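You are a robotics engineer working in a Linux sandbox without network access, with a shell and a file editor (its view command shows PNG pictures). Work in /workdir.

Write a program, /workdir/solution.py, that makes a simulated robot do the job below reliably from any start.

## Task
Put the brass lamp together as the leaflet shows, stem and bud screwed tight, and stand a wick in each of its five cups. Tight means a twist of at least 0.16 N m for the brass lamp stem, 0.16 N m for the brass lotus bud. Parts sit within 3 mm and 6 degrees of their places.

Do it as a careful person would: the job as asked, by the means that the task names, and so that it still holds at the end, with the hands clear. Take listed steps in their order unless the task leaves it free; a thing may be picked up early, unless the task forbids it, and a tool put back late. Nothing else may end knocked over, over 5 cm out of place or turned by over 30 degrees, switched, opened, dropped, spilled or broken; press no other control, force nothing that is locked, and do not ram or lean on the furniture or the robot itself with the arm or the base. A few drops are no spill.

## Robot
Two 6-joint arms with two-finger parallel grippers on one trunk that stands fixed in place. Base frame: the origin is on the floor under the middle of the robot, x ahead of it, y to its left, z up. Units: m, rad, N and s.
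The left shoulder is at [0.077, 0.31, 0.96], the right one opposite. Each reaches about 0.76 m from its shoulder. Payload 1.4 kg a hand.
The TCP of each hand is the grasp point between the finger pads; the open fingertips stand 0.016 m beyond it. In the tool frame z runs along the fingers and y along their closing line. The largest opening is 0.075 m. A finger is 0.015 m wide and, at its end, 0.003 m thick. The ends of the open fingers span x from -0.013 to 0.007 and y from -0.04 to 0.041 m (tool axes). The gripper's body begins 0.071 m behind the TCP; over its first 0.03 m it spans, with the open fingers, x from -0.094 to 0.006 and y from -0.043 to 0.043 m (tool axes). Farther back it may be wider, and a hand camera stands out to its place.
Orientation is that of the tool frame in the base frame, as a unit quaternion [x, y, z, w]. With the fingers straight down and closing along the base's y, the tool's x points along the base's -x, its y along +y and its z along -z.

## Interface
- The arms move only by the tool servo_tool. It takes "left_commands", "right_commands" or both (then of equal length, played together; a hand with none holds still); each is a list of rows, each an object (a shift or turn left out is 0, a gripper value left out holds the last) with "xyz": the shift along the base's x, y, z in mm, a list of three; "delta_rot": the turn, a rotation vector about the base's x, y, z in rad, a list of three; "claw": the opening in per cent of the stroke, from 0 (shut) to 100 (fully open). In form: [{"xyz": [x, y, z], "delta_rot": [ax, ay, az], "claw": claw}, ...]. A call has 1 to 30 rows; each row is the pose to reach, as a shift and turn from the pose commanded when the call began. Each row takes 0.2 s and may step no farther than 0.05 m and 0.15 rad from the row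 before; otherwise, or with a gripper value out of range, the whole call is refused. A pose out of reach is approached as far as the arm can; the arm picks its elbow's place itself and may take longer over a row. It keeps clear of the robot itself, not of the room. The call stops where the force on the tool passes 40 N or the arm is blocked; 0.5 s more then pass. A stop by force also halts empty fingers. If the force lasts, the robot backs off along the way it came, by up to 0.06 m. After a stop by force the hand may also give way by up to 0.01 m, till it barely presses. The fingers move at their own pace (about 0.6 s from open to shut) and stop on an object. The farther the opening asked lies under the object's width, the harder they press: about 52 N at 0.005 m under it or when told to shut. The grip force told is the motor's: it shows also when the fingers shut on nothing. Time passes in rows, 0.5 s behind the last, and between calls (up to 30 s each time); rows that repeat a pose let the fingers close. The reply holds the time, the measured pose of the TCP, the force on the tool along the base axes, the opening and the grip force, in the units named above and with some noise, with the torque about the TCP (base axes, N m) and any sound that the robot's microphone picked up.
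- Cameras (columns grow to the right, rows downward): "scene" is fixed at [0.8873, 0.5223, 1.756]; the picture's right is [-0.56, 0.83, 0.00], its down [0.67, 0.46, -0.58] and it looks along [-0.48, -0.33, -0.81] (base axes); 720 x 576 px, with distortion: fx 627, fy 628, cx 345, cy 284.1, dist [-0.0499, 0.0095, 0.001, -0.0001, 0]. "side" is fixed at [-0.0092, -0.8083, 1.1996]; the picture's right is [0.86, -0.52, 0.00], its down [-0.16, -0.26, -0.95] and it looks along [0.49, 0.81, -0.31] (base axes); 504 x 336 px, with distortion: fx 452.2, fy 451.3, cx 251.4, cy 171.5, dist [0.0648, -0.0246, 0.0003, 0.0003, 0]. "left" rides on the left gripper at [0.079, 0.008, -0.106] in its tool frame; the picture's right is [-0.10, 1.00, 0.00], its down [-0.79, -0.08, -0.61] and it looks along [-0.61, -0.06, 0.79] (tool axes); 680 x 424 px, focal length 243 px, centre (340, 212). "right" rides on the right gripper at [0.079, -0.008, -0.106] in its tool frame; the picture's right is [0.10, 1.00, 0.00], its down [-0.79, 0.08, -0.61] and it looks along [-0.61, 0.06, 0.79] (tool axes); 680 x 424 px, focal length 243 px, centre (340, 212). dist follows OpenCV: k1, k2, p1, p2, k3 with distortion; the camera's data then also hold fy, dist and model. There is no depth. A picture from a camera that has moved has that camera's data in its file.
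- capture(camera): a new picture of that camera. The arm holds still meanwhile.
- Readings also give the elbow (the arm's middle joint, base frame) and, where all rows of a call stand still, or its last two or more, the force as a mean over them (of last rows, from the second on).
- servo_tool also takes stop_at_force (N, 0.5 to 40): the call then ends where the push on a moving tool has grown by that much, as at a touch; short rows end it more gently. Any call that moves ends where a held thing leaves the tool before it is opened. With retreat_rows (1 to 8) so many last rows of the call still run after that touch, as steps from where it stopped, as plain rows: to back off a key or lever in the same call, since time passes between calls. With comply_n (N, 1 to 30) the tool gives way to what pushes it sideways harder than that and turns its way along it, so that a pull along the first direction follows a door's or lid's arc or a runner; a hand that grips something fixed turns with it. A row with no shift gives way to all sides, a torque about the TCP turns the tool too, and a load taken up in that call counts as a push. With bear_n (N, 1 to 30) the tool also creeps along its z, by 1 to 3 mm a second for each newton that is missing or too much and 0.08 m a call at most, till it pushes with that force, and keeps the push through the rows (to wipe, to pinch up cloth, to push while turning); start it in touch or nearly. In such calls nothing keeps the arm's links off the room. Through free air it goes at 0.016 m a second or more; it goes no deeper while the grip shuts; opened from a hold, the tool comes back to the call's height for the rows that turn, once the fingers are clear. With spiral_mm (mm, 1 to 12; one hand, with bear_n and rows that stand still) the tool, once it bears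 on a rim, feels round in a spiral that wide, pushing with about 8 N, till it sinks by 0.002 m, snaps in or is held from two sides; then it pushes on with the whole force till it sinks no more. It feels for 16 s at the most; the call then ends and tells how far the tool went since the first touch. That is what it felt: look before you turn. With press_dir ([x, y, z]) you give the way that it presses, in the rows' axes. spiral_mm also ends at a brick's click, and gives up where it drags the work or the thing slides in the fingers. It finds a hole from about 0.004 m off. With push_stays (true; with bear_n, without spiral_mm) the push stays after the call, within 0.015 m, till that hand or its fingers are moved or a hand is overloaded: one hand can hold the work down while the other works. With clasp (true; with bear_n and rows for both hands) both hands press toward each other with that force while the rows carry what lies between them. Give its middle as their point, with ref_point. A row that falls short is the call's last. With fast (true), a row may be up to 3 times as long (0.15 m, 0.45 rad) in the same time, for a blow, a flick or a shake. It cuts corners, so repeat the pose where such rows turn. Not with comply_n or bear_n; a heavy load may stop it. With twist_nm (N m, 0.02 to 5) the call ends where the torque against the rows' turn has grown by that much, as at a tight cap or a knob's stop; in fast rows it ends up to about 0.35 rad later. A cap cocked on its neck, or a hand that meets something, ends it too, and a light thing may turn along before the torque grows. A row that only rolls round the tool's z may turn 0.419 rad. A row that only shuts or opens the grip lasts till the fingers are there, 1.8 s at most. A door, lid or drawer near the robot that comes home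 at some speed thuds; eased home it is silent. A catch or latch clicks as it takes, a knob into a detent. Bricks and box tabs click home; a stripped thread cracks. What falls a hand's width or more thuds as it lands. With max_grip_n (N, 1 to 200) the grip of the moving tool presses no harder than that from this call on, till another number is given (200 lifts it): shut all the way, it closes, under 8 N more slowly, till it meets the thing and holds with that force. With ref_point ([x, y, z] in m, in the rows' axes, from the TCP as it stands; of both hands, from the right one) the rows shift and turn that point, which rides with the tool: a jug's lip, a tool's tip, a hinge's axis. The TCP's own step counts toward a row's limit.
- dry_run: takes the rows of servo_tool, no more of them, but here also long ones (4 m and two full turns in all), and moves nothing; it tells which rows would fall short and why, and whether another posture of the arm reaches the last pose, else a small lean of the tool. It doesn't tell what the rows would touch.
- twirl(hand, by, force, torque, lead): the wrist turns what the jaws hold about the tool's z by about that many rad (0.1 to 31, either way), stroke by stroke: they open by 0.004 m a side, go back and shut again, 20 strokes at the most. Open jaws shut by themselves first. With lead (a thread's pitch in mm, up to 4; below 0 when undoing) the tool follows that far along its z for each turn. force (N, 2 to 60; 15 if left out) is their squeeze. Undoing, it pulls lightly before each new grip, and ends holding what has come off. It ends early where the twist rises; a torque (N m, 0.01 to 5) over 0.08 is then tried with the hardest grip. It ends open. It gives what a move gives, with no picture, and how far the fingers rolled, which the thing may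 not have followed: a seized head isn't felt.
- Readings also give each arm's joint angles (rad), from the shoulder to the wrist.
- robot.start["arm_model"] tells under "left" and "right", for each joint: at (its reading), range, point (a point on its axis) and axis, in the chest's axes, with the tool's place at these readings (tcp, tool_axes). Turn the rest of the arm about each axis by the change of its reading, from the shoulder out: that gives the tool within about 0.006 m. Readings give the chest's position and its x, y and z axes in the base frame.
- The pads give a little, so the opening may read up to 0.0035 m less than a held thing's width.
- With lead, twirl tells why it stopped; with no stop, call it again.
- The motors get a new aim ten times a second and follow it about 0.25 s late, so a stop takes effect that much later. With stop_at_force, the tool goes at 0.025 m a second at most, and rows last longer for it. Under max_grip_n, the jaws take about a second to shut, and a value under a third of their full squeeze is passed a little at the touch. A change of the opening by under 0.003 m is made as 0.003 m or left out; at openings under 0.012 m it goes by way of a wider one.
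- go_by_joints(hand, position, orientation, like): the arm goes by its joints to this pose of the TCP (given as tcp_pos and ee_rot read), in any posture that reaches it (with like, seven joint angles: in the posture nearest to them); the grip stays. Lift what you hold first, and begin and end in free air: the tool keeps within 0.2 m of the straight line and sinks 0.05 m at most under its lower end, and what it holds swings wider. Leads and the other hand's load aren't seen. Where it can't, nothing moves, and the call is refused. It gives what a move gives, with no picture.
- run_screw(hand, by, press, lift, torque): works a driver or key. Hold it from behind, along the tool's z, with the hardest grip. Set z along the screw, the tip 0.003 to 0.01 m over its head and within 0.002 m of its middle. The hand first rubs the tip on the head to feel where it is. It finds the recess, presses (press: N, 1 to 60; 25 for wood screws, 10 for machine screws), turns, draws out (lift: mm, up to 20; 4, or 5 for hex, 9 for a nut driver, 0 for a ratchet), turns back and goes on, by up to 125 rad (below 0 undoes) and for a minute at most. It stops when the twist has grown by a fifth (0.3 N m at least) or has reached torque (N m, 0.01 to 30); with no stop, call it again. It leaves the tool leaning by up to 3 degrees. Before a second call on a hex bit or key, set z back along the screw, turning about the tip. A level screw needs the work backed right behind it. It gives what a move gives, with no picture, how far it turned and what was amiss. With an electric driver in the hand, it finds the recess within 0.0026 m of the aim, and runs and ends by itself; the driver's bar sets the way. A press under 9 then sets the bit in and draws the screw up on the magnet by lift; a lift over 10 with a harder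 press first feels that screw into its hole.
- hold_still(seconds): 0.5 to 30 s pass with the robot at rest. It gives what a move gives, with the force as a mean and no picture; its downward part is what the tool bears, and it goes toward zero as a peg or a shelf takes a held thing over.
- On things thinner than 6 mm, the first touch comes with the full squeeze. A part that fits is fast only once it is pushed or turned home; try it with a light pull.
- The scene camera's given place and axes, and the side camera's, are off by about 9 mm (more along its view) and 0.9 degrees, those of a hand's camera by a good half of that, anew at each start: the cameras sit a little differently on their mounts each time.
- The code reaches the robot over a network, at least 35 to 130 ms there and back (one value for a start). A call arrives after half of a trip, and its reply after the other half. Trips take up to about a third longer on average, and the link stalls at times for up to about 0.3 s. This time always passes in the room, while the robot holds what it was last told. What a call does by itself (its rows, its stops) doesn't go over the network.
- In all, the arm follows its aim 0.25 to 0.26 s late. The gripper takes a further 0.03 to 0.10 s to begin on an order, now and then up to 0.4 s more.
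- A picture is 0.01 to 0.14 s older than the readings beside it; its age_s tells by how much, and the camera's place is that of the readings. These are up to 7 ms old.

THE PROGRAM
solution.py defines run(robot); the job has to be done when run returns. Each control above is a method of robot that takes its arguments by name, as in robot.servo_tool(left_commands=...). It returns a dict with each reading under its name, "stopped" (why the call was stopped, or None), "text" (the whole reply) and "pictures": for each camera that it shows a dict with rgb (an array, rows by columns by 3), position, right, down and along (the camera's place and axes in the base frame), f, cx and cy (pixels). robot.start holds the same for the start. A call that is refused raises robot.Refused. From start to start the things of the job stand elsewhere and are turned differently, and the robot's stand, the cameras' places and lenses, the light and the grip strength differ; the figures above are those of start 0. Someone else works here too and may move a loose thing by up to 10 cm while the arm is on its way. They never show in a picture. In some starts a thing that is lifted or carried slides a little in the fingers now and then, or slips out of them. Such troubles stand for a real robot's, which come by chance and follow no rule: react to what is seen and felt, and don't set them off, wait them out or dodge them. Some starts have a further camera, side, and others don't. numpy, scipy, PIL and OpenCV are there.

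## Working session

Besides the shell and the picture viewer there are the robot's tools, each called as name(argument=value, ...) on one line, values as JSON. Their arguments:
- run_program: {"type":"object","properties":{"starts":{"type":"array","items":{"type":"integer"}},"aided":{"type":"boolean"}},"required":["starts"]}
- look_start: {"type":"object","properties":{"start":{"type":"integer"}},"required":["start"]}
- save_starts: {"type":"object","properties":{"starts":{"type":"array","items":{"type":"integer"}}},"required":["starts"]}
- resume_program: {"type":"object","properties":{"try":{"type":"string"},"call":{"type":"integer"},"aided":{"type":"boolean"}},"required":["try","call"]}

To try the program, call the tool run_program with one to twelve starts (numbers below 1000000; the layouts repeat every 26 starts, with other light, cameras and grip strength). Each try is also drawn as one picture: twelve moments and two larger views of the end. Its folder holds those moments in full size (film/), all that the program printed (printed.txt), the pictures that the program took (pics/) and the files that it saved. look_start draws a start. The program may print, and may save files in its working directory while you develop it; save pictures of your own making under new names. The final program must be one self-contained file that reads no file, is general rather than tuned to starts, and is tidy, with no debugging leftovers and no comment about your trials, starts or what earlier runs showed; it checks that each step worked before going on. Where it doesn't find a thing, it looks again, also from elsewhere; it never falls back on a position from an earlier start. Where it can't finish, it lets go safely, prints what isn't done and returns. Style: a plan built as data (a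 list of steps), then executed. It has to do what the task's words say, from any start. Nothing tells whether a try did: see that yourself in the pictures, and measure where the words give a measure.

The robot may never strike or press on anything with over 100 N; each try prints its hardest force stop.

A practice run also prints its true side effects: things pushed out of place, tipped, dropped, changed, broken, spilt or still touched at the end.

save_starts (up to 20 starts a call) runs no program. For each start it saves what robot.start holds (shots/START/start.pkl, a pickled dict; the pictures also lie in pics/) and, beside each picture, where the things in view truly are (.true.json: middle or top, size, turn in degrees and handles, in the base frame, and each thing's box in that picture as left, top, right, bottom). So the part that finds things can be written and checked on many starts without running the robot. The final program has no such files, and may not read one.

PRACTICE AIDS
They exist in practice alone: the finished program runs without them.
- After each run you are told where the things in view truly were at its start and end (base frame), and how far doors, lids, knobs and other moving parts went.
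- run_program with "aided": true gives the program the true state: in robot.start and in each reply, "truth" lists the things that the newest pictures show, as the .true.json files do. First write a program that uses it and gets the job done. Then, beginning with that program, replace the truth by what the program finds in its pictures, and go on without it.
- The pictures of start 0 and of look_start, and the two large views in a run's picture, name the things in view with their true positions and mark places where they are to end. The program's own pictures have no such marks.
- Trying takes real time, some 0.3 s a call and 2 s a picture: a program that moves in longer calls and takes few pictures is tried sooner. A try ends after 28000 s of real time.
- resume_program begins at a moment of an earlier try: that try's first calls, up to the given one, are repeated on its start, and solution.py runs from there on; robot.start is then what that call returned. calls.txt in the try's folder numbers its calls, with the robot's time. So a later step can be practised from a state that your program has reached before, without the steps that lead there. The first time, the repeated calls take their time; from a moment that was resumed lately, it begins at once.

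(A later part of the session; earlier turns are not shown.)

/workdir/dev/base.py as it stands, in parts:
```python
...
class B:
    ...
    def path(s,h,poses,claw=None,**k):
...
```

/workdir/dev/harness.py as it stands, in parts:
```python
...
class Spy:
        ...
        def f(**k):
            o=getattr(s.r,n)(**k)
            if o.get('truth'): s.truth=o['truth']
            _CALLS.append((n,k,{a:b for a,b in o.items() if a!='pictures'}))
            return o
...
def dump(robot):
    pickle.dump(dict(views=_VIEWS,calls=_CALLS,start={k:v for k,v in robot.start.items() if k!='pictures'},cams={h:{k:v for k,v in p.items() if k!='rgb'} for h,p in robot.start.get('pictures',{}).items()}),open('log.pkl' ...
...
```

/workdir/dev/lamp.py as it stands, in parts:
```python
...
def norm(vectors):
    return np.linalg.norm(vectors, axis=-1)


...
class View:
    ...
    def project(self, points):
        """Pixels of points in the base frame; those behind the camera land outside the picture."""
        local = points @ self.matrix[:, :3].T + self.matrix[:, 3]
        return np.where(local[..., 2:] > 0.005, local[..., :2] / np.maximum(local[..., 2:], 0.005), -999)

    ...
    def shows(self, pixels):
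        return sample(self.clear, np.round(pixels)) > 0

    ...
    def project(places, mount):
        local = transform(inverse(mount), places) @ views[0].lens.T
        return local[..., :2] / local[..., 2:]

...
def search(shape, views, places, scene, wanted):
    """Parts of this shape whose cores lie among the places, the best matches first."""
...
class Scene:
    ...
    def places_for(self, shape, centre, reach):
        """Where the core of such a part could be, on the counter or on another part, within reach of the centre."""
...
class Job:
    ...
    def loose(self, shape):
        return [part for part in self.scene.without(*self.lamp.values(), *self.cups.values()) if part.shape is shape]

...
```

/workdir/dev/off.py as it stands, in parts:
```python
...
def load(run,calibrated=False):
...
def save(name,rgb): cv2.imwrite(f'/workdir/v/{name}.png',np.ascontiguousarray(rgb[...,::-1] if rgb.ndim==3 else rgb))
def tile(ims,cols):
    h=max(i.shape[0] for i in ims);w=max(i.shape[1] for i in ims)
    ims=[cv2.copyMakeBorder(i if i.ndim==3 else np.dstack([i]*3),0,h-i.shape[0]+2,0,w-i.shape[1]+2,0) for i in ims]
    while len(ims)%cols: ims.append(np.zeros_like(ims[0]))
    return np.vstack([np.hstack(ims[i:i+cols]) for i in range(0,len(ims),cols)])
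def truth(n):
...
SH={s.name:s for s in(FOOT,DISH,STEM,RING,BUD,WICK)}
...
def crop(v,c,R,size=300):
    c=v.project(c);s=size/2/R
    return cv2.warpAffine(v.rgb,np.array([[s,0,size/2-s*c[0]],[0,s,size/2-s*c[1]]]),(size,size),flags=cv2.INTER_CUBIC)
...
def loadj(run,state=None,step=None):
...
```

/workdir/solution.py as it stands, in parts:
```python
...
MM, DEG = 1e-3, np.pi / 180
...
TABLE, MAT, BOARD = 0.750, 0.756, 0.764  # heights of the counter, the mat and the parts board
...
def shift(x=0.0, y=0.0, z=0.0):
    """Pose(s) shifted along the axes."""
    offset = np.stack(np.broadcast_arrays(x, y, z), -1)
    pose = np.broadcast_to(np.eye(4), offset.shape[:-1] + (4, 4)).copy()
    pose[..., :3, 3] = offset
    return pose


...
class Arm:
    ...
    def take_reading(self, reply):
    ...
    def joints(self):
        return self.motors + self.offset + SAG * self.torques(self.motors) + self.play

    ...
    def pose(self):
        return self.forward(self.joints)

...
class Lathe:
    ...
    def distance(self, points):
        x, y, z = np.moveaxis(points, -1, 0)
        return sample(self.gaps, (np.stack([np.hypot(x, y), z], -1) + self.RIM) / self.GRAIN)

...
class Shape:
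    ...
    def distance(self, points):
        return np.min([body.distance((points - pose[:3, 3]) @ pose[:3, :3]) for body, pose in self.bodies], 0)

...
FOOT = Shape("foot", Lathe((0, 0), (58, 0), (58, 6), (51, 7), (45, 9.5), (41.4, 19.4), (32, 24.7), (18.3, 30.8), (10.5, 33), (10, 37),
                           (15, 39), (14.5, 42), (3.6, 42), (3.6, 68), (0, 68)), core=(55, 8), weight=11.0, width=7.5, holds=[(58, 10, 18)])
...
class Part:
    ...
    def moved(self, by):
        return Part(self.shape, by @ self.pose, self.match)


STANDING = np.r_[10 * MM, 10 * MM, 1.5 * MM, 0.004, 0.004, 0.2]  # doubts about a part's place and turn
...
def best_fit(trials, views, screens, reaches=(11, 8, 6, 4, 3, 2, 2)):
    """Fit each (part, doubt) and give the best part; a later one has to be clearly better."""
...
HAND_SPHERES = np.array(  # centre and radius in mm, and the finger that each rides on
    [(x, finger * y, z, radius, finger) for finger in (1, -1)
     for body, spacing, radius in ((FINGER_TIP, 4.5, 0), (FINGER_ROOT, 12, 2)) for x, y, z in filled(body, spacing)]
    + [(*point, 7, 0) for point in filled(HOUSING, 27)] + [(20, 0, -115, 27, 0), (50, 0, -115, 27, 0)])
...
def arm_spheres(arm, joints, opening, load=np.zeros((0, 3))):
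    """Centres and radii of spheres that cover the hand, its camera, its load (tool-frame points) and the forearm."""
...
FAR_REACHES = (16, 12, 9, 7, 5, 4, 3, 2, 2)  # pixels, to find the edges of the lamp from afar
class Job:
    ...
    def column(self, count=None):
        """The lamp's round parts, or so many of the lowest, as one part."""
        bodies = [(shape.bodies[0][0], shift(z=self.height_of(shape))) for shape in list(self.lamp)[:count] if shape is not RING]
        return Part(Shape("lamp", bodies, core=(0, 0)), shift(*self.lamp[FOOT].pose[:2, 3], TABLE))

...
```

```bash
cd /workdir/dev; export OMP_NUM_THREADS=1 OPENBLAS_NUM_THREADS=1; cp solution_028.py ../solution.py; cat > blk.py <<'E'
from off import *
L,job,V=loadj('029_start4',state='/workdir/runs/029_start4/state_d130_167.pkl');sc=job.scene;arms={a.name:a for a in job.arms}
n=len(HAND_SPHERES);grp=np.array(['tip' if s[4] and s[3]==0 else 'root' if s[4] else 'house' if s[3]==7 else 'stalk' for s in HAND_SPHERES]+['cam']*4+['arm']*7)
for c,h in [(35,'right'),(36,'right'),(37,'right'),(104,'right'),(106,'right'),(187,'left'),(208,'right'),(220,'right')]:
    rep=L['calls'][c-1][2];a=arms[h];a.take_reading(rep)
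    T=next(x[2]['truth'] for x in L['calls'][c-1::-1] if x[2].get('truth') and any('foot' in t['name'] for t in x[2]['truth']))
    ce,ra=arm_spheres(a,a.joints[None],a.width);ce=ce[0]
    vi=max(i for i,v in enumerate(V) if v.call<c);v=V[vi];col=job.column();col=best_fit([(col,STANDING)],V[vi-2:vi+1],[],FAR_REACHES)
    d=col.pose[:3,3]-np.r_[job.lamp[FOOT].pose[:2,3],TABLE];P=[p.moved(shift(*d)) for p in [*job.lamp.values(),*job.cups.values()]]
    out=[]
    for g in ('tip','root','house','stalk','cam','arm'):
        m=grp==g;gs={p.shape.name+str(i):(p.distance(ce[m])-ra[m]).min() for i,p in enumerate(P)};gs['fix']=(sc.distance(ce[m],[])-ra[m]).min()
        k=min(gs,key=gs.get);out.append('%s:%s %.1f'%(g,k,gs[k]*1e3))
    print(c,h,'el %.0f az %.0f tilt %.0f'%(np.arcsin(-a.pose[2,2])/DEG,np.arctan2(a.pose[1,2],a.pose[0,2])/DEG,np.arcsin(a.pose[2,1])/DEG),' '.join(out),a.force,a.moment,'lamp %.2f'%col.match,(d*1e3).round(0),'eye z %.3f'%(a.pose@a.mount)[2,3])
save('s1',tile([V[i].rgb[::1,::1][0:300,140:540] for i in (10,26,44,49,52,40,41,45,46,50,51,56)],4))
E
python blk.py
```

```text
35 right el 26 az 9 tilt -0 tip:dish1 5.4 root:dish1 7.9 house:ring3 10.4 stalk:fix 41.2 cam:fix 10.1 arm:fix 36.3 [-7.2 -9.   2.7] [ 0.47 -0.68 -0.07] lamp 0.80 [-2. -1. -1.] eye z 0.789
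36 right el 27 az 10 tilt 0 tip:dish1 5.8 root:dish1 8.3 house:ring3 10.5 stalk:fix 43.1 cam:fix 12.2 arm:fix 37.4 [-9.3 -8.7  3.5] [ 0.44 -0.7  -0.12] lamp 0.80 [-2. -1. -1.] eye z 0.791
37 right el 27 az 10 tilt 0 tip:dish1 2.3 root:dish1 4.8 house:ring3 10.0 stalk:fix 39.6 cam:fix 8.8 arm:fix 34.4 [-9.7 -9.4  5.2] [ 0.49 -0.77 -0.09] lamp 0.80 [-2. -1. -1.] eye z 0.787
104 right el 30 az 80 tilt -0 tip:dish1 3.3 root:dish1 7.4 house:ring3 10.8 stalk:fix 35.2 cam:fix 5.6 arm:bud4 44.7 [-5.2 -8.8  3.8] [ 0.56 -0.4  -0.18] lamp 0.85 [ 1. -2. -0.] eye z 0.798
106 right el 29 az 80 tilt -0 tip:dish1 2.0 root:dish1 5.9 house:ring3 9.4 stalk:fix 33.2 cam:fix 3.5 arm:ring3 44.6 [-5.  -8.5  4.2] [ 0.62 -0.35 -0.05] lamp 0.85 [ 1. -2. -0.] eye z 0.796
187 left el 19 az 38 tilt 19 tip:stem2 1.0 root:stem2 6.8 house:wick6 3.6 stalk:fix 38.8 cam:fix 7.7 arm:ring3 44.0 [-13.9  -8.8  10.6] [ 0.33 -0.61 -0.3 ] lamp 0.65 [4. 2. 2.] eye z 0.789
208 right el 20 az 41 tilt -19 tip:dish1 -0.7 root:dish1 5.7 house:ring3 10.0 stalk:fix 35.0 cam:fix 5.1 arm:fix 28.3 [-6.8 -6.9  2.6] [ 0.24 -0.45 -0.04] lamp 0.79 [ 3. -5. -1.] eye z 0.786
220 right el 22 az 9 tilt 18 tip:stem2 11.7 root:ring3 12.5 house:ring3 3.7 stalk:fix 45.3 cam:fix 11.0 arm:fix 31.7 [-8.6 -8.6  3.7] [ 0.24 -0.61 -0.36] lamp 0.81 [-3.  3. -2.] eye z 0.791
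```

View /workdir/v/s1.png

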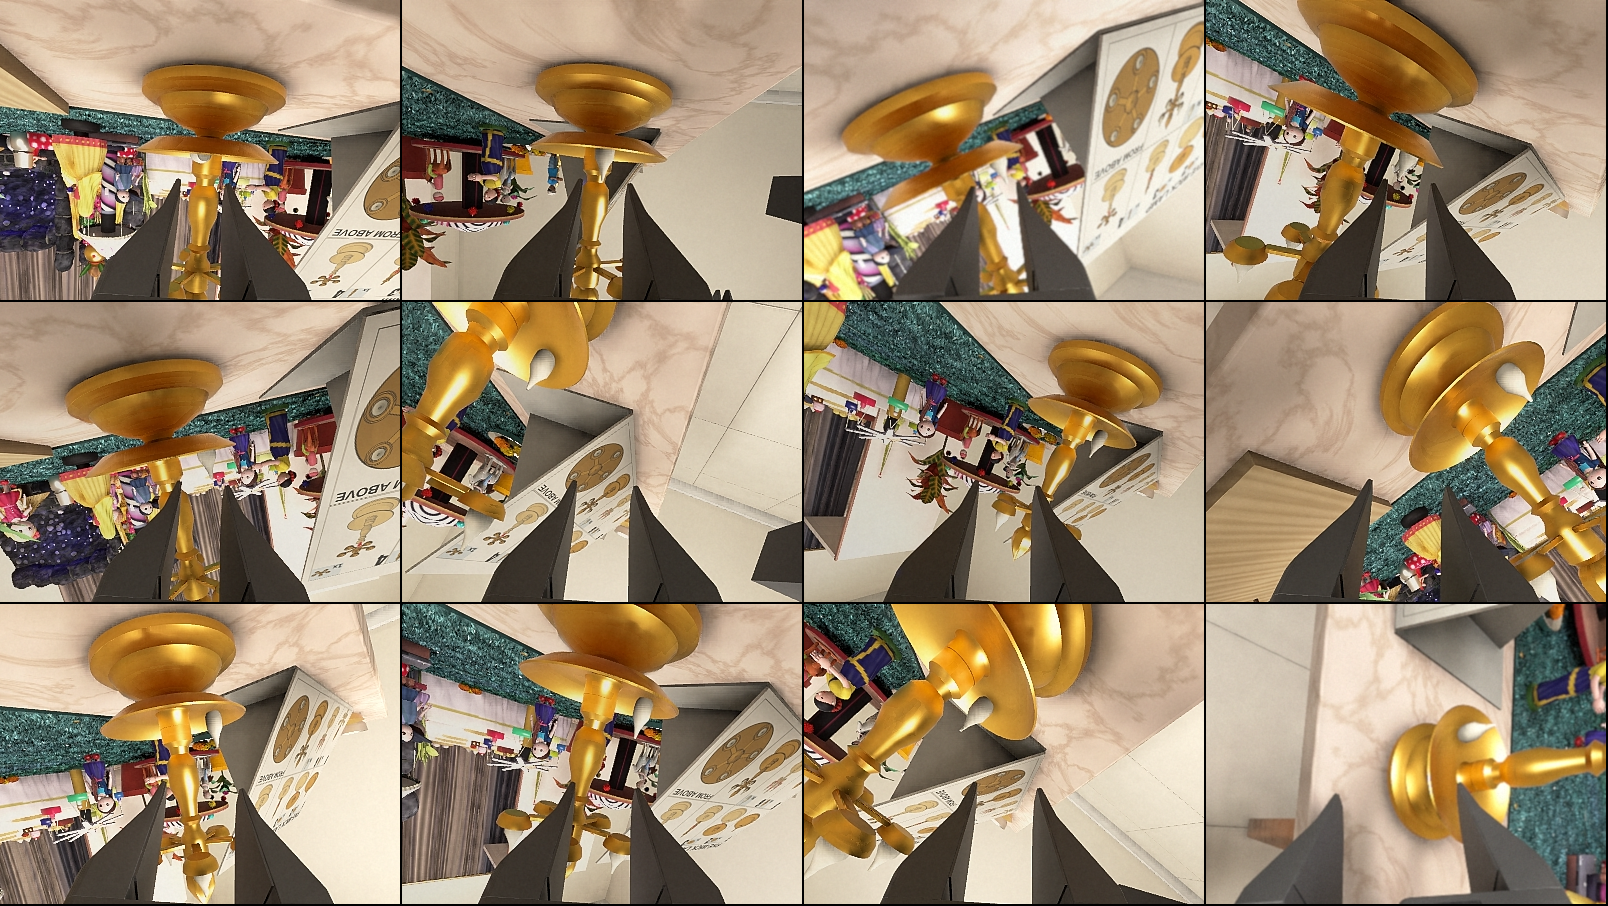

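```bash
cd /workdir/dev; export OMP_NUM_THREADS=1 OPENBLAS_NUM_THREADS=1; cat > cases.py <<'E'
# collect lost-part cases (few views each) into cases.pkl
from off import *
C=[('027_start79','wick',211,(0.403,0.299,0.756)),('027_start83','wick',161,(0.363,0.43,0.759)),('027_start92','dish',21,(0.435,0.347,0.757)),('027_start86','ring',111,(0.459,0.113,0.784)),
('027_start90','ring',82,(0.553,0.042,0.794)),('027_start86','dish',20,None),('027_start102','stem',29,(0.581,-0.028,0.775)),('027_start78','wick',206,None),('027_start84','wick',215,None)]
for run,name,v0,c in C:
    L=pickle.load(open(f'/workdir/runs/{run}/log.pkl','rb'));call=L['views'][v0]['call']
    st=max((f for f in glob.glob(f'/workdir/runs/{run}/state_*') if int(f.split('_')[-1][:-4])<call),key=lambda f:int(f.split('_')[-1][:-4]))
    T=[]
    for e in L['views'][v0:v0+8]:
        T=[t for t in L['calls'][e['call']-1][2].get('truth') or [] if name in t['name']]
        if c: T=[t for t in T if norm(np.array(t['centre'])-c)<.01]
        elif name=='wick': T=[t for t in T if .79<t['centre'][2]<.82]
        if T: break
    print(run,name,v0,st.split('/')[-1],len(L['views']),[(t['centre'],t['yaw'],t['tilt']) for t in T])
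    keep=dict(L,views=L['views'][v0:v0+44]);keep['calls']=[(n,None,{'truth':o.get('truth')}) for n,k,o in L['calls'][:keep['views'][-1]['call']+1]]
    d=f'/workdir/runs/case_{run[9:]}_{name}';os.makedirs(d,exist_ok=True);pickle.dump(keep,open(d+'/log.pkl','wb'));os.system(f'cp {st} {d}/state_s0_0.pkl');pickle.dump((name,T[0] if T else None),open(d+'/truth.pkl','wb'))
    del L
E
python cases.py; cat > cview.py <<'E'
from off import *
ims=[]
for d in sorted(glob.glob('/workdir/runs/case_*')):
    run=os.path.basename(d);L,job,V=loadj(run,step=0);name,t=pickle.load(open(d+'/truth.pkl','rb'))
    if not t: continue
    c=np.array(t['centre']);ok=[v for v in V if v.shows(v.project(c[None]))[0]][:(4 if '86_dish' in run else 40)]
    ok=sorted(ok,key=lambda v:norm(v.eye-c))[:8:2]
    for v in ok:
        im=crop(v,c,min(243*(SH[name].reach+.03)/norm(v.eye-c),200),200);cv2.putText(im,'%s %d'%(run[5:],v.id),(2,12),0,.45,(0,0,255));ims.append(im)
    while len(ims)%4: ims.append(np.zeros((200,200,3),np.uint8))
save('s1',tile(ims,8))
E
python cview.py
```

```text
027_start79 wick 211 state_s12_716.pkl 243 [([0.403, 0.299, 0.756], -149.0, 94)]
027_start83 wick 161 state_s12_562.pkl 231 [([0.363, 0.43, 0.759], -179.0, 94)]
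027_start92 dish 21 state_s2_36.pkl 591 [([0.435, 0.347, 0.757], -51.0, 0)]
027_start86 ring 111 state_s5_311.pkl 706 [([0.459, 0.113, 0.784], 111.0, 141)]
027_start90 ring 82 state_s5_248.pkl 500 [([0.553, 0.042, 0.794], 97.0, 30)]
027_start86 dish 20 state_s2_36.pkl 706 [([0.448, 0.063, 0.77], -70.0, 18)]
027_start102 stem 29 state_s3_65.pkl 590 [([0.581, -0.028, 0.775], -51.0, 101)]
027_start78 wick 206 state_s9_692.pkl 282 [([0.581, 0.204, 0.804], -38.0, 79)]
027_start84 wick 215 state_s11_745.pkl 281 [([0.549, 0.198, 0.801], 23.0, 94)]
```

View /workdir/v/s1.png

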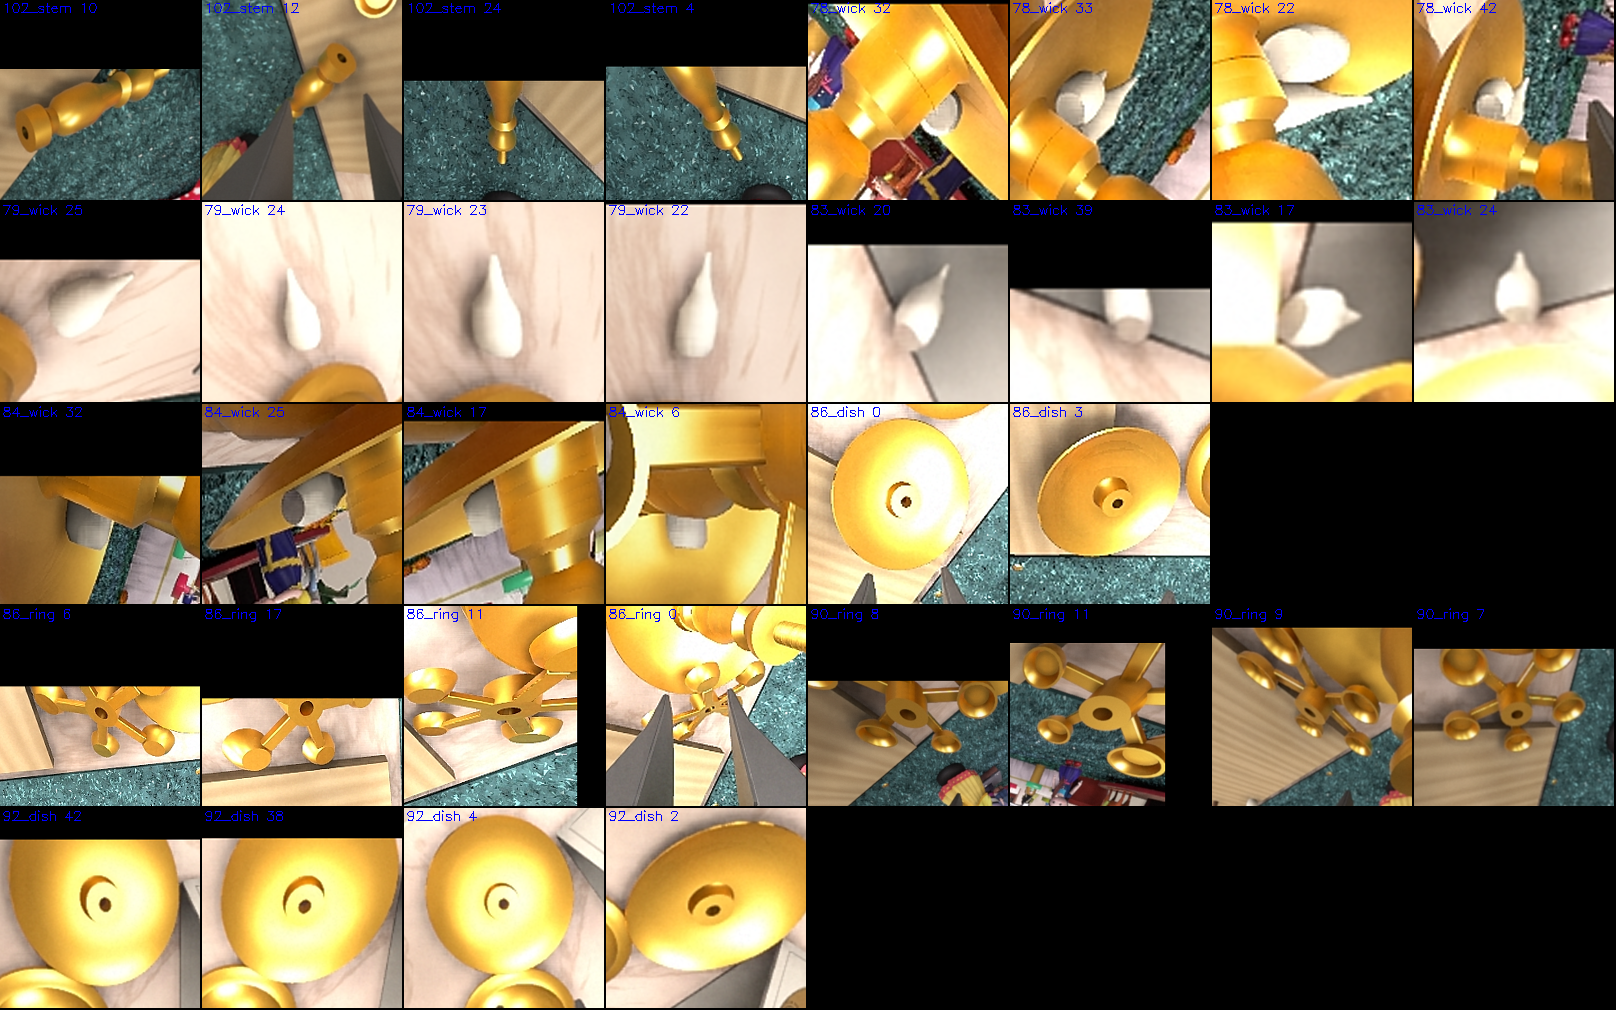

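```bash
cd /workdir/dev; export OMP_NUM_THREADS=1 OPENBLAS_NUM_THREADS=1; grep -v " move " ../runs/027_start79/out.txt | tail -32 | cut -c1-150 | head -22; cat > miss.py <<'E'
from off import *
import lamp
VERB=os.environ.get('V')
for d in sorted(glob.glob('/workdir/runs/case_*')):
    run=os.path.basename(d)
    if len(sys.argv)>1 and not any(a in run for a in sys.argv[1:]): continue
    L,job,V=loadj(run,step=0);name,t=pickle.load(open(d+'/truth.pkl','rb'));sh=SH[name];sc=job.scene;c=np.array(t['centre'])
    for p in job.loose(sh): sc.parts.remove(p)
    if hasattr(sc,'mind_leaflet') and os.environ.get('NEW'): exec(os.environ['NEW'])
    if VERB: lamp.note=lambda *w:print('      ',*w)
    ends=[k for k in range(2,len(V)+1,2) if all(v.shows(v.project(c[None]))[0] for v in V[k-2:k])][:(2 if '86_dish' in run else 4)];out=[]
    for k in ends:
        t0=time.time();f=search(sh,V[max(k-8,0):k],sc.places_for(sh,c+(.02,-.03,0),.1),sc,1)
        out.append('%d:'%k+(' '.join('%.0fmm t%.0f m%.2f'%(norm(p.middle-c)*1e3,p.tilt/DEG,p.match) for p in f) or '-')+' (%.0fs)'%(time.time()-t0))
    print(run,'tilt',t['tilt'],' | '.join(out),flush=True)
E
time python miss.py
```

```text
[778] spot wick [0.3998 0.261  0.801 ] 0.15 0.48 102 0.69
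[778] spot wick [0.4142 0.1176 0.754 ] 0.15 0.40 54 0.85
[778] spot wick [0.4891 0.2144 0.9348] 0.13 0.75 87 0.53
[778] spot wick [0.4217 0.2826 0.754 ] 0.13 0.53 106 0.96
[778] spot wick [0.5091 0.2194 0.9323] 0.12 0.65 100 0.12
[778] spot wick [0.4421 0.2136 0.8544] 0.12 0.63 36 0.14
[778] seek wick [0.4842 0.2126 0.7575] [(array([0.4031, 0.2991, 0.754 ]), np.float64(0.72))]
[780] TROUBLE stand wick 5 in a cup there is no view of the wick
[786] TROUBLE stand wick 5 in a cup there is no view of the wick
[792] TROUBLE stand wick 5 in a cup there is no view of the wick
[798] TROUBLE stand wick 5 in a cup there is no view of the wick
[806] spot wick [0.4166 0.2641 0.9323] 0.30 0.77 103 0.71
[806] spot wick [0.4056 0.2916 0.759 ] 0.30 0.89 91 0.99
[806] seek wick [0.4031 0.2991 0.7575] [(array([0.4021, 0.297 , 0.7554]), np.float64(0.89))]
[808] TROUBLE stand wick 5 in a cup there is no view of the wick
[814] TROUBLE stand wick 5 in a cup there is no view of the wick
[820] TROUBLE stand wick 5 in a cup there is no view of the wick
[826] TROUBLE stand wick 5 in a cup there is no view of the wick
[834] spot wick [0.4046 0.2895 0.759 ] 0.26 0.91 92 0.99
[834] seek wick [0.4021 0.297  0.7575] [(array([0.4025, 0.2972, 0.7543]), np.float64(0.91))]
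[834] TROUBLE stand wick 5 in a cup there is no view of the wick
[838] TROUBLE stand wick 5 in a cup there is no view of the wick
case_102_stem tilt 101 2:- (3s) | 4:- (8s) | 6:- (9s) | 8:- (9s)
case_78_wick tilt 79 2:5mm t67 m0.77 (2s) | 4:5mm t80 m0.86 (2s) | 16:- (6s) | 18:4mm t80 m0.93 (6s)
case_79_wick tilt 94 16:6mm t113 m0.69 (5s) | 18:2mm t89 m0.93 (1s) | 20:3mm t84 m0.89 (2s) | 22:2mm t88 m0.93 (1s)
case_83_wick tilt 94 22:- (9s) | 42:135mm t34 m0.77 (4s)
case_84_wick tilt 94 2:- (2s) | 4:23mm t34 m0.71 (5s) | 6:9mm t96 m0.89 (1s) | 8:10mm t95 m0.92 (1s)
case_86_dish tilt 18 2:- (0s) | 4:- (1s)
case_86_ring tilt 141 2:- (12s) | 6:- (31s) | 8:- (32s) | 12:- (32s)
case_90_ring tilt 30 2:- (13s) | 4:- (25s) | 6:- (35s) | 8:- (36s)
case_92_dish tilt 0 2:- (0s) | 6:- (2s) | 8:- (4s) | 10:- (4s)
real	5m10.447s
user	5m8.586s
sys	0m0.324s
```

```bash
cd /workdir/dev; export OMP_NUM_THREADS=1 OPENBLAS_NUM_THREADS=1; sed -i 's/\[:(2 if .86_dish. in run else 4)\]/[:int(os.environ.get("N",2))]/' miss.py; (V=1 N=2 python miss.py 102_stem 86_dish | cut -c1-120) & (V=1 N=2 python miss.py 90_ring | cut -c1-120 > /tmp/o2); wait; cat /tmp/o2; grep -v " move " ../runs/027_start102/out.txt | grep -A22 "INJECT stem" | cut -c1-120
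```

```text
       spot stem [ 0.533 -0.06   0.784] 0.34 0.42 0 0.34
       spot stem [ 0.541 -0.06   0.774] 0.30 0.48 1 0.33
       spot stem [ 0.501 -0.095  0.774] 0.27 0.36 38 0.42
       spot stem [ 0.523 -0.058  0.791] 0.20 0.38 1 0.38
       spot stem [ 0.566 -0.04   0.776] 0.20 0.95 100 0.91
       spot stem [ 0.501 -0.148  0.774] 0.17 0.36 0 0.16
       spot stem [ 0.613 -0.01   0.766] 0.17 0.58 39 0.45
       spot stem [ 0.556 -0.04   0.784] 0.16 0.91 100 0.90
       spot stem [ 0.503 -0.048  0.809] 0.14 0.30 0 0.15
       spot stem [ 0.536 -0.058  0.779] 0.39 0.47 41 0.42
       spot stem [ 0.528 -0.058  0.789] 0.33 0.52 113 0.67
       spot stem [ 0.501 -0.095  0.774] 0.31 0.33 1 0.24
       spot stem [ 0.546 -0.058  0.771] 0.29 0.44 1 0.34
       spot stem [ 0.563 -0.04   0.779] 0.25 0.95 100 0.92
       spot stem [ 0.611 -0.01   0.769] 0.22 0.52 39 0.46
       spot stem [ 0.553 -0.043  0.786] 0.21 0.95 100 0.92
       spot stem [ 0.518 -0.055  0.796] 0.20 0.37 1 0.35
       spot stem [ 0.573 -0.04   0.771] 0.19 0.95 100 0.92
case_102_stem tilt 101 2:- (3s) | 4:- (8s)
       spot dish [0.438 0.052 0.775] 0.15 0.90 18 0.57
       spot dish [0.445 0.073 0.761] 0.11 0.90 18 0.56
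case_86_dish tilt 18 2:- (0s) | 4:- (1s)
       spot ring [0.521 0.015 0.774] 0.40 0.19 20 0.35
       spot ring [0.571 0.002 0.776] 0.40 0.31 1 0.44
       spot ring [0.518 0.092 0.769] 0.34 0.28 20 0.66
       spot ring [0.575 0.089 0.807] 0.31 0.40 16 0.61
       spot ring [0.526 0.02  0.764] 0.31 0.19 0 0.31
       spot ring [0.581 0.005 0.769] 0.30 0.26 0 0.36
       spot ring [0.551 0.09  0.774] 0.27 0.33 19 0.63
       spot ring [0.549 0.11  0.785] 0.27 0.44 18 0.80
       spot ring [0.495 0.099 0.814] 0.26 0.27 14 0.71
       spot ring [0.521 0.017 0.774] 0.42 0.24 22 0.45
       spot ring [0.571 0.002 0.776] 0.42 0.29 1 0.43
       spot ring [0.562 0.082 0.815] 0.37 0.43 22 0.65
       spot ring [0.581 0.005 0.769] 0.33 0.28 0 0.37
       spot ring [0.574 0.082 0.81 ] 0.33 0.42 19 0.66
       spot ring [0.531 0.017 0.766] 0.31 0.27 24 0.48
       spot ring [0.518 0.092 0.769] 0.30 0.23 19 0.64
       spot ring [0.518 0.094 0.812] 0.27 0.34 18 0.79
       spot ring [0.542 0.107 0.812] 0.27 0.40 14 0.81
case_90_ring tilt 30 2:- (13s) | 4:- (25s)
[81] INJECT stem [0.4978 0.0189 0.8404] tilt 22
[83] TROUBLE stand the stem on the foot test drop of the stem
[91] spot stem [ 0.5375 -0.059   0.779 ] 0.33 0.48 41 0.40
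[91] spot stem [ 0.5275 -0.0615  0.7865] 0.29 0.41 38 0.43
[91] spot stem [ 0.5   -0.094  0.774] 0.25 0.30 1 0.27
[91] spot stem [ 0.45   -0.0765  0.774 ] 0.25 0.36 35 0.62
[91] spot stem [ 0.5475 -0.059   0.7715] 0.24 0.48 1 0.32
[91] spot stem [ 0.565  -0.0415  0.7765] 0.19 0.95 100 0.92
[91] spot stem [ 0.5225 -0.0565  0.7965] 0.18 0.43 38 0.56
[91] spot stem [ 0.49   -0.089   0.7815] 0.17 0.34 37 0.20
[91] spot stem [ 0.4425 -0.0765  0.784 ] 0.16 0.18 0 0.28
[91] seek stem [ 0.5    -0.004   0.7715] []
[95] spot stem [ 0.5365 -0.0585  0.779 ] 0.39 0.48 41 0.42
[95] spot stem [ 0.529  -0.0585  0.789 ] 0.34 0.48 39 0.66
[95] spot stem [ 0.5465 -0.0585  0.7715] 0.29 0.43 1 0.33
[95] spot stem [ 0.559  -0.041   0.7815] 0.24 0.95 100 0.92
[95] spot stem [ 0.519  -0.056   0.7965] 0.21 0.36 2 0.37
[95] spot stem [0.484  0.134  0.8115] 0.19 0.37 0 0.66
[95] spot stem [0.409  0.1275 0.8365] 0.17 0.33 40 0.68
[95] spot stem [0.4515 0.1215 0.7815] 0.17 0.31 0 0.88
[95] spot stem [ 0.549  -0.0435  0.789 ] 0.17 0.39 1 0.40
[95] seek stem [0.459  0.034  0.7715] []
[99] spot stem [ 0.5389 -0.0599  0.7765] 0.39 0.50 104 0.67
```

```bash
cd /workdir; ls dev dev/src; wc -l dev/src/*; cmp solution.py dev/solution_028.py && echo same; ls runs | tail -50
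```

```text
dev:
a_tmp.py
ap.py
axial.py
ba.py
ba0.py
ba1.py
ba2.py
ba3.py
ba_004_start15.pkl
ba_004_start4.pkl
base.py
basin.py
basin2.py
blk.py
build.py
cal0.py
cal1.py
cal2.py
cal3.py
cal3_007_start14.pkl
cal3_007_start17.pkl
cal3_007_start25.pkl
cal3_007_start5.pkl
cal3_007_start8.pkl
cal3_019_start0.pkl
cal3_019_start1.pkl
cal3_019_start12.pkl
cal3_019_start2.pkl
cal3_019_start20.pkl
cal3_019_start3.pkl
cal3_019_start4.pkl
cal3_019_start6.pkl
cal3_019_start7.pkl
cal3_019_start9.pkl
cal_006_start12.pkl
cal_006_start4.pkl
cal_006_start6.pkl
cal_007_start0.pkl
cal_007_start1.pkl
cal_007_start12.pkl
cal_007_start14.pkl
cal_007_start17.pkl
cal_007_start2.pkl
cal_007_start25.pkl
cal_007_start3.pkl
cal_007_start5.pkl
cal_007_start7.pkl
cal_007_start8.pkl
cal_007_start9.pkl
cases.py
cview.py
det.py
det14.pkl
det3_007_start14.pkl
det3_007_start17.pkl
det3_007_start25.pkl
det3_007_start5.pkl
det3_007_start8.pkl
det3_019_start0.pkl
det3_019_start1.pkl
det3_019_start12.pkl
det3_019_start2.pkl
det3_019_start20.pkl
det3_019_start3.pkl
det3_019_start4.pkl
det3_019_start6.pkl
det3_019_start7.pkl
det3_019_start9.pkl
det_006_start4.pkl
det_006_start6.pkl
det_007_start0.pkl
det_007_start1.pkl
det_007_start12.pkl
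det_007_start14.pkl
det_007_start17.pkl
det_007_start2.pkl
det_007_start25.pkl
det_007_start3.pkl
det_007_start5.pkl
det_007_start7.pkl
det_007_start8.pkl
det_007_start9.pkl
dry.py
ed.py
ev.py
fake.py
fing.py
fing2.py
fing_data.pkl
fing_fit.pkl
fit.py
fit2.py
fric.py
fric2.pkl
fric2.py
fric3.pkl
fric3.py
fric4.py
fric5.py
fric6.py
fric7.py
glob2.py
glob3.py
glob4.py
glob5.py
glob_fit.py
harness.py
held.py
inj.py
kfit.py
kin.py
lamp.py
lamp_old.py
mem.py
miss.py
mk8.py
mont.py
obs_004_start15.pkl
obs_004_start4.pkl
off.py
pba_004_start15.pkl
pba_004_start4.pkl
pl.py
prof.py
prof_bud.pkl
prof_dish.pkl
prof_foot.pkl
prof_ring.pkl
prof_stem.pkl
prof_wick.pkl
s8.pkl
scoop0.py
scoop1.py
sheet.py
slips.py
solution_028.py
sp.py
src
src_bak1
src_bak2
src_bak3
src_bak4
src_bak5
src_bak6
src_bak7
src_bak8
src_bak9
surv.py
t1.py
t10.py
t11.py
t12.py
t2.py
t3.py
t4.py
t5.py
t6.py
t7.py
t8.py
t9.py
thr.py
thr2.py
thr3.py
tq.py
vs_truth.py
wk.py
x_c2.py
x_close.py
x_dish.py
x_drop.py
x_f1.py
x_f2.py
x_job.py
x_m1.py
x_m2.py
x_m3.py
x_m4.py
x_peck.py
x_peck2.py
x_peck3.py
x_probe.py
x_survey.py
xlib.py

dev/src:
00_head.py
10_arm.py
20_view.py
30_calibration.py
40_shapes.py
50_scene.py
60_planning.py
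65_paths.py
70_job.py
   112 dev/src/00_head.py
   221 dev/src/10_arm.py
   149 dev/src/20_view.py
   164 dev/src/30_calibration.py
   212 dev/src/40_shapes.py
   236 dev/src/50_scene.py
   222 dev/src/60_planning.py
    81 dev/src/65_paths.py
   567 dev/src/70_job.py
  1964 total
same
024_start3
024_start35
024_start4
024_start40
024_start5
025_start3
025_start59
025_start65
025_start70
025_start73
026_start4
026_start54
026_start57
026_start61
026_start62
026_start63
026_start69
026_start72
026_start74
026_start75
027_start102
027_start78
027_start79
027_start83
027_start84
027_start86
027_start90
027_start92
027_start93
027_start94
028_start104
028_start105
028_start110
028_start112
028_start116
028_start118
028_start119
028_start120
028_start123
028_start128
029_start4
case_102_stem
case_78_wick
case_79_wick
case_83_wick
case_84_wick
case_86_dish
case_86_ring
case_90_ring
case_92_dish
```

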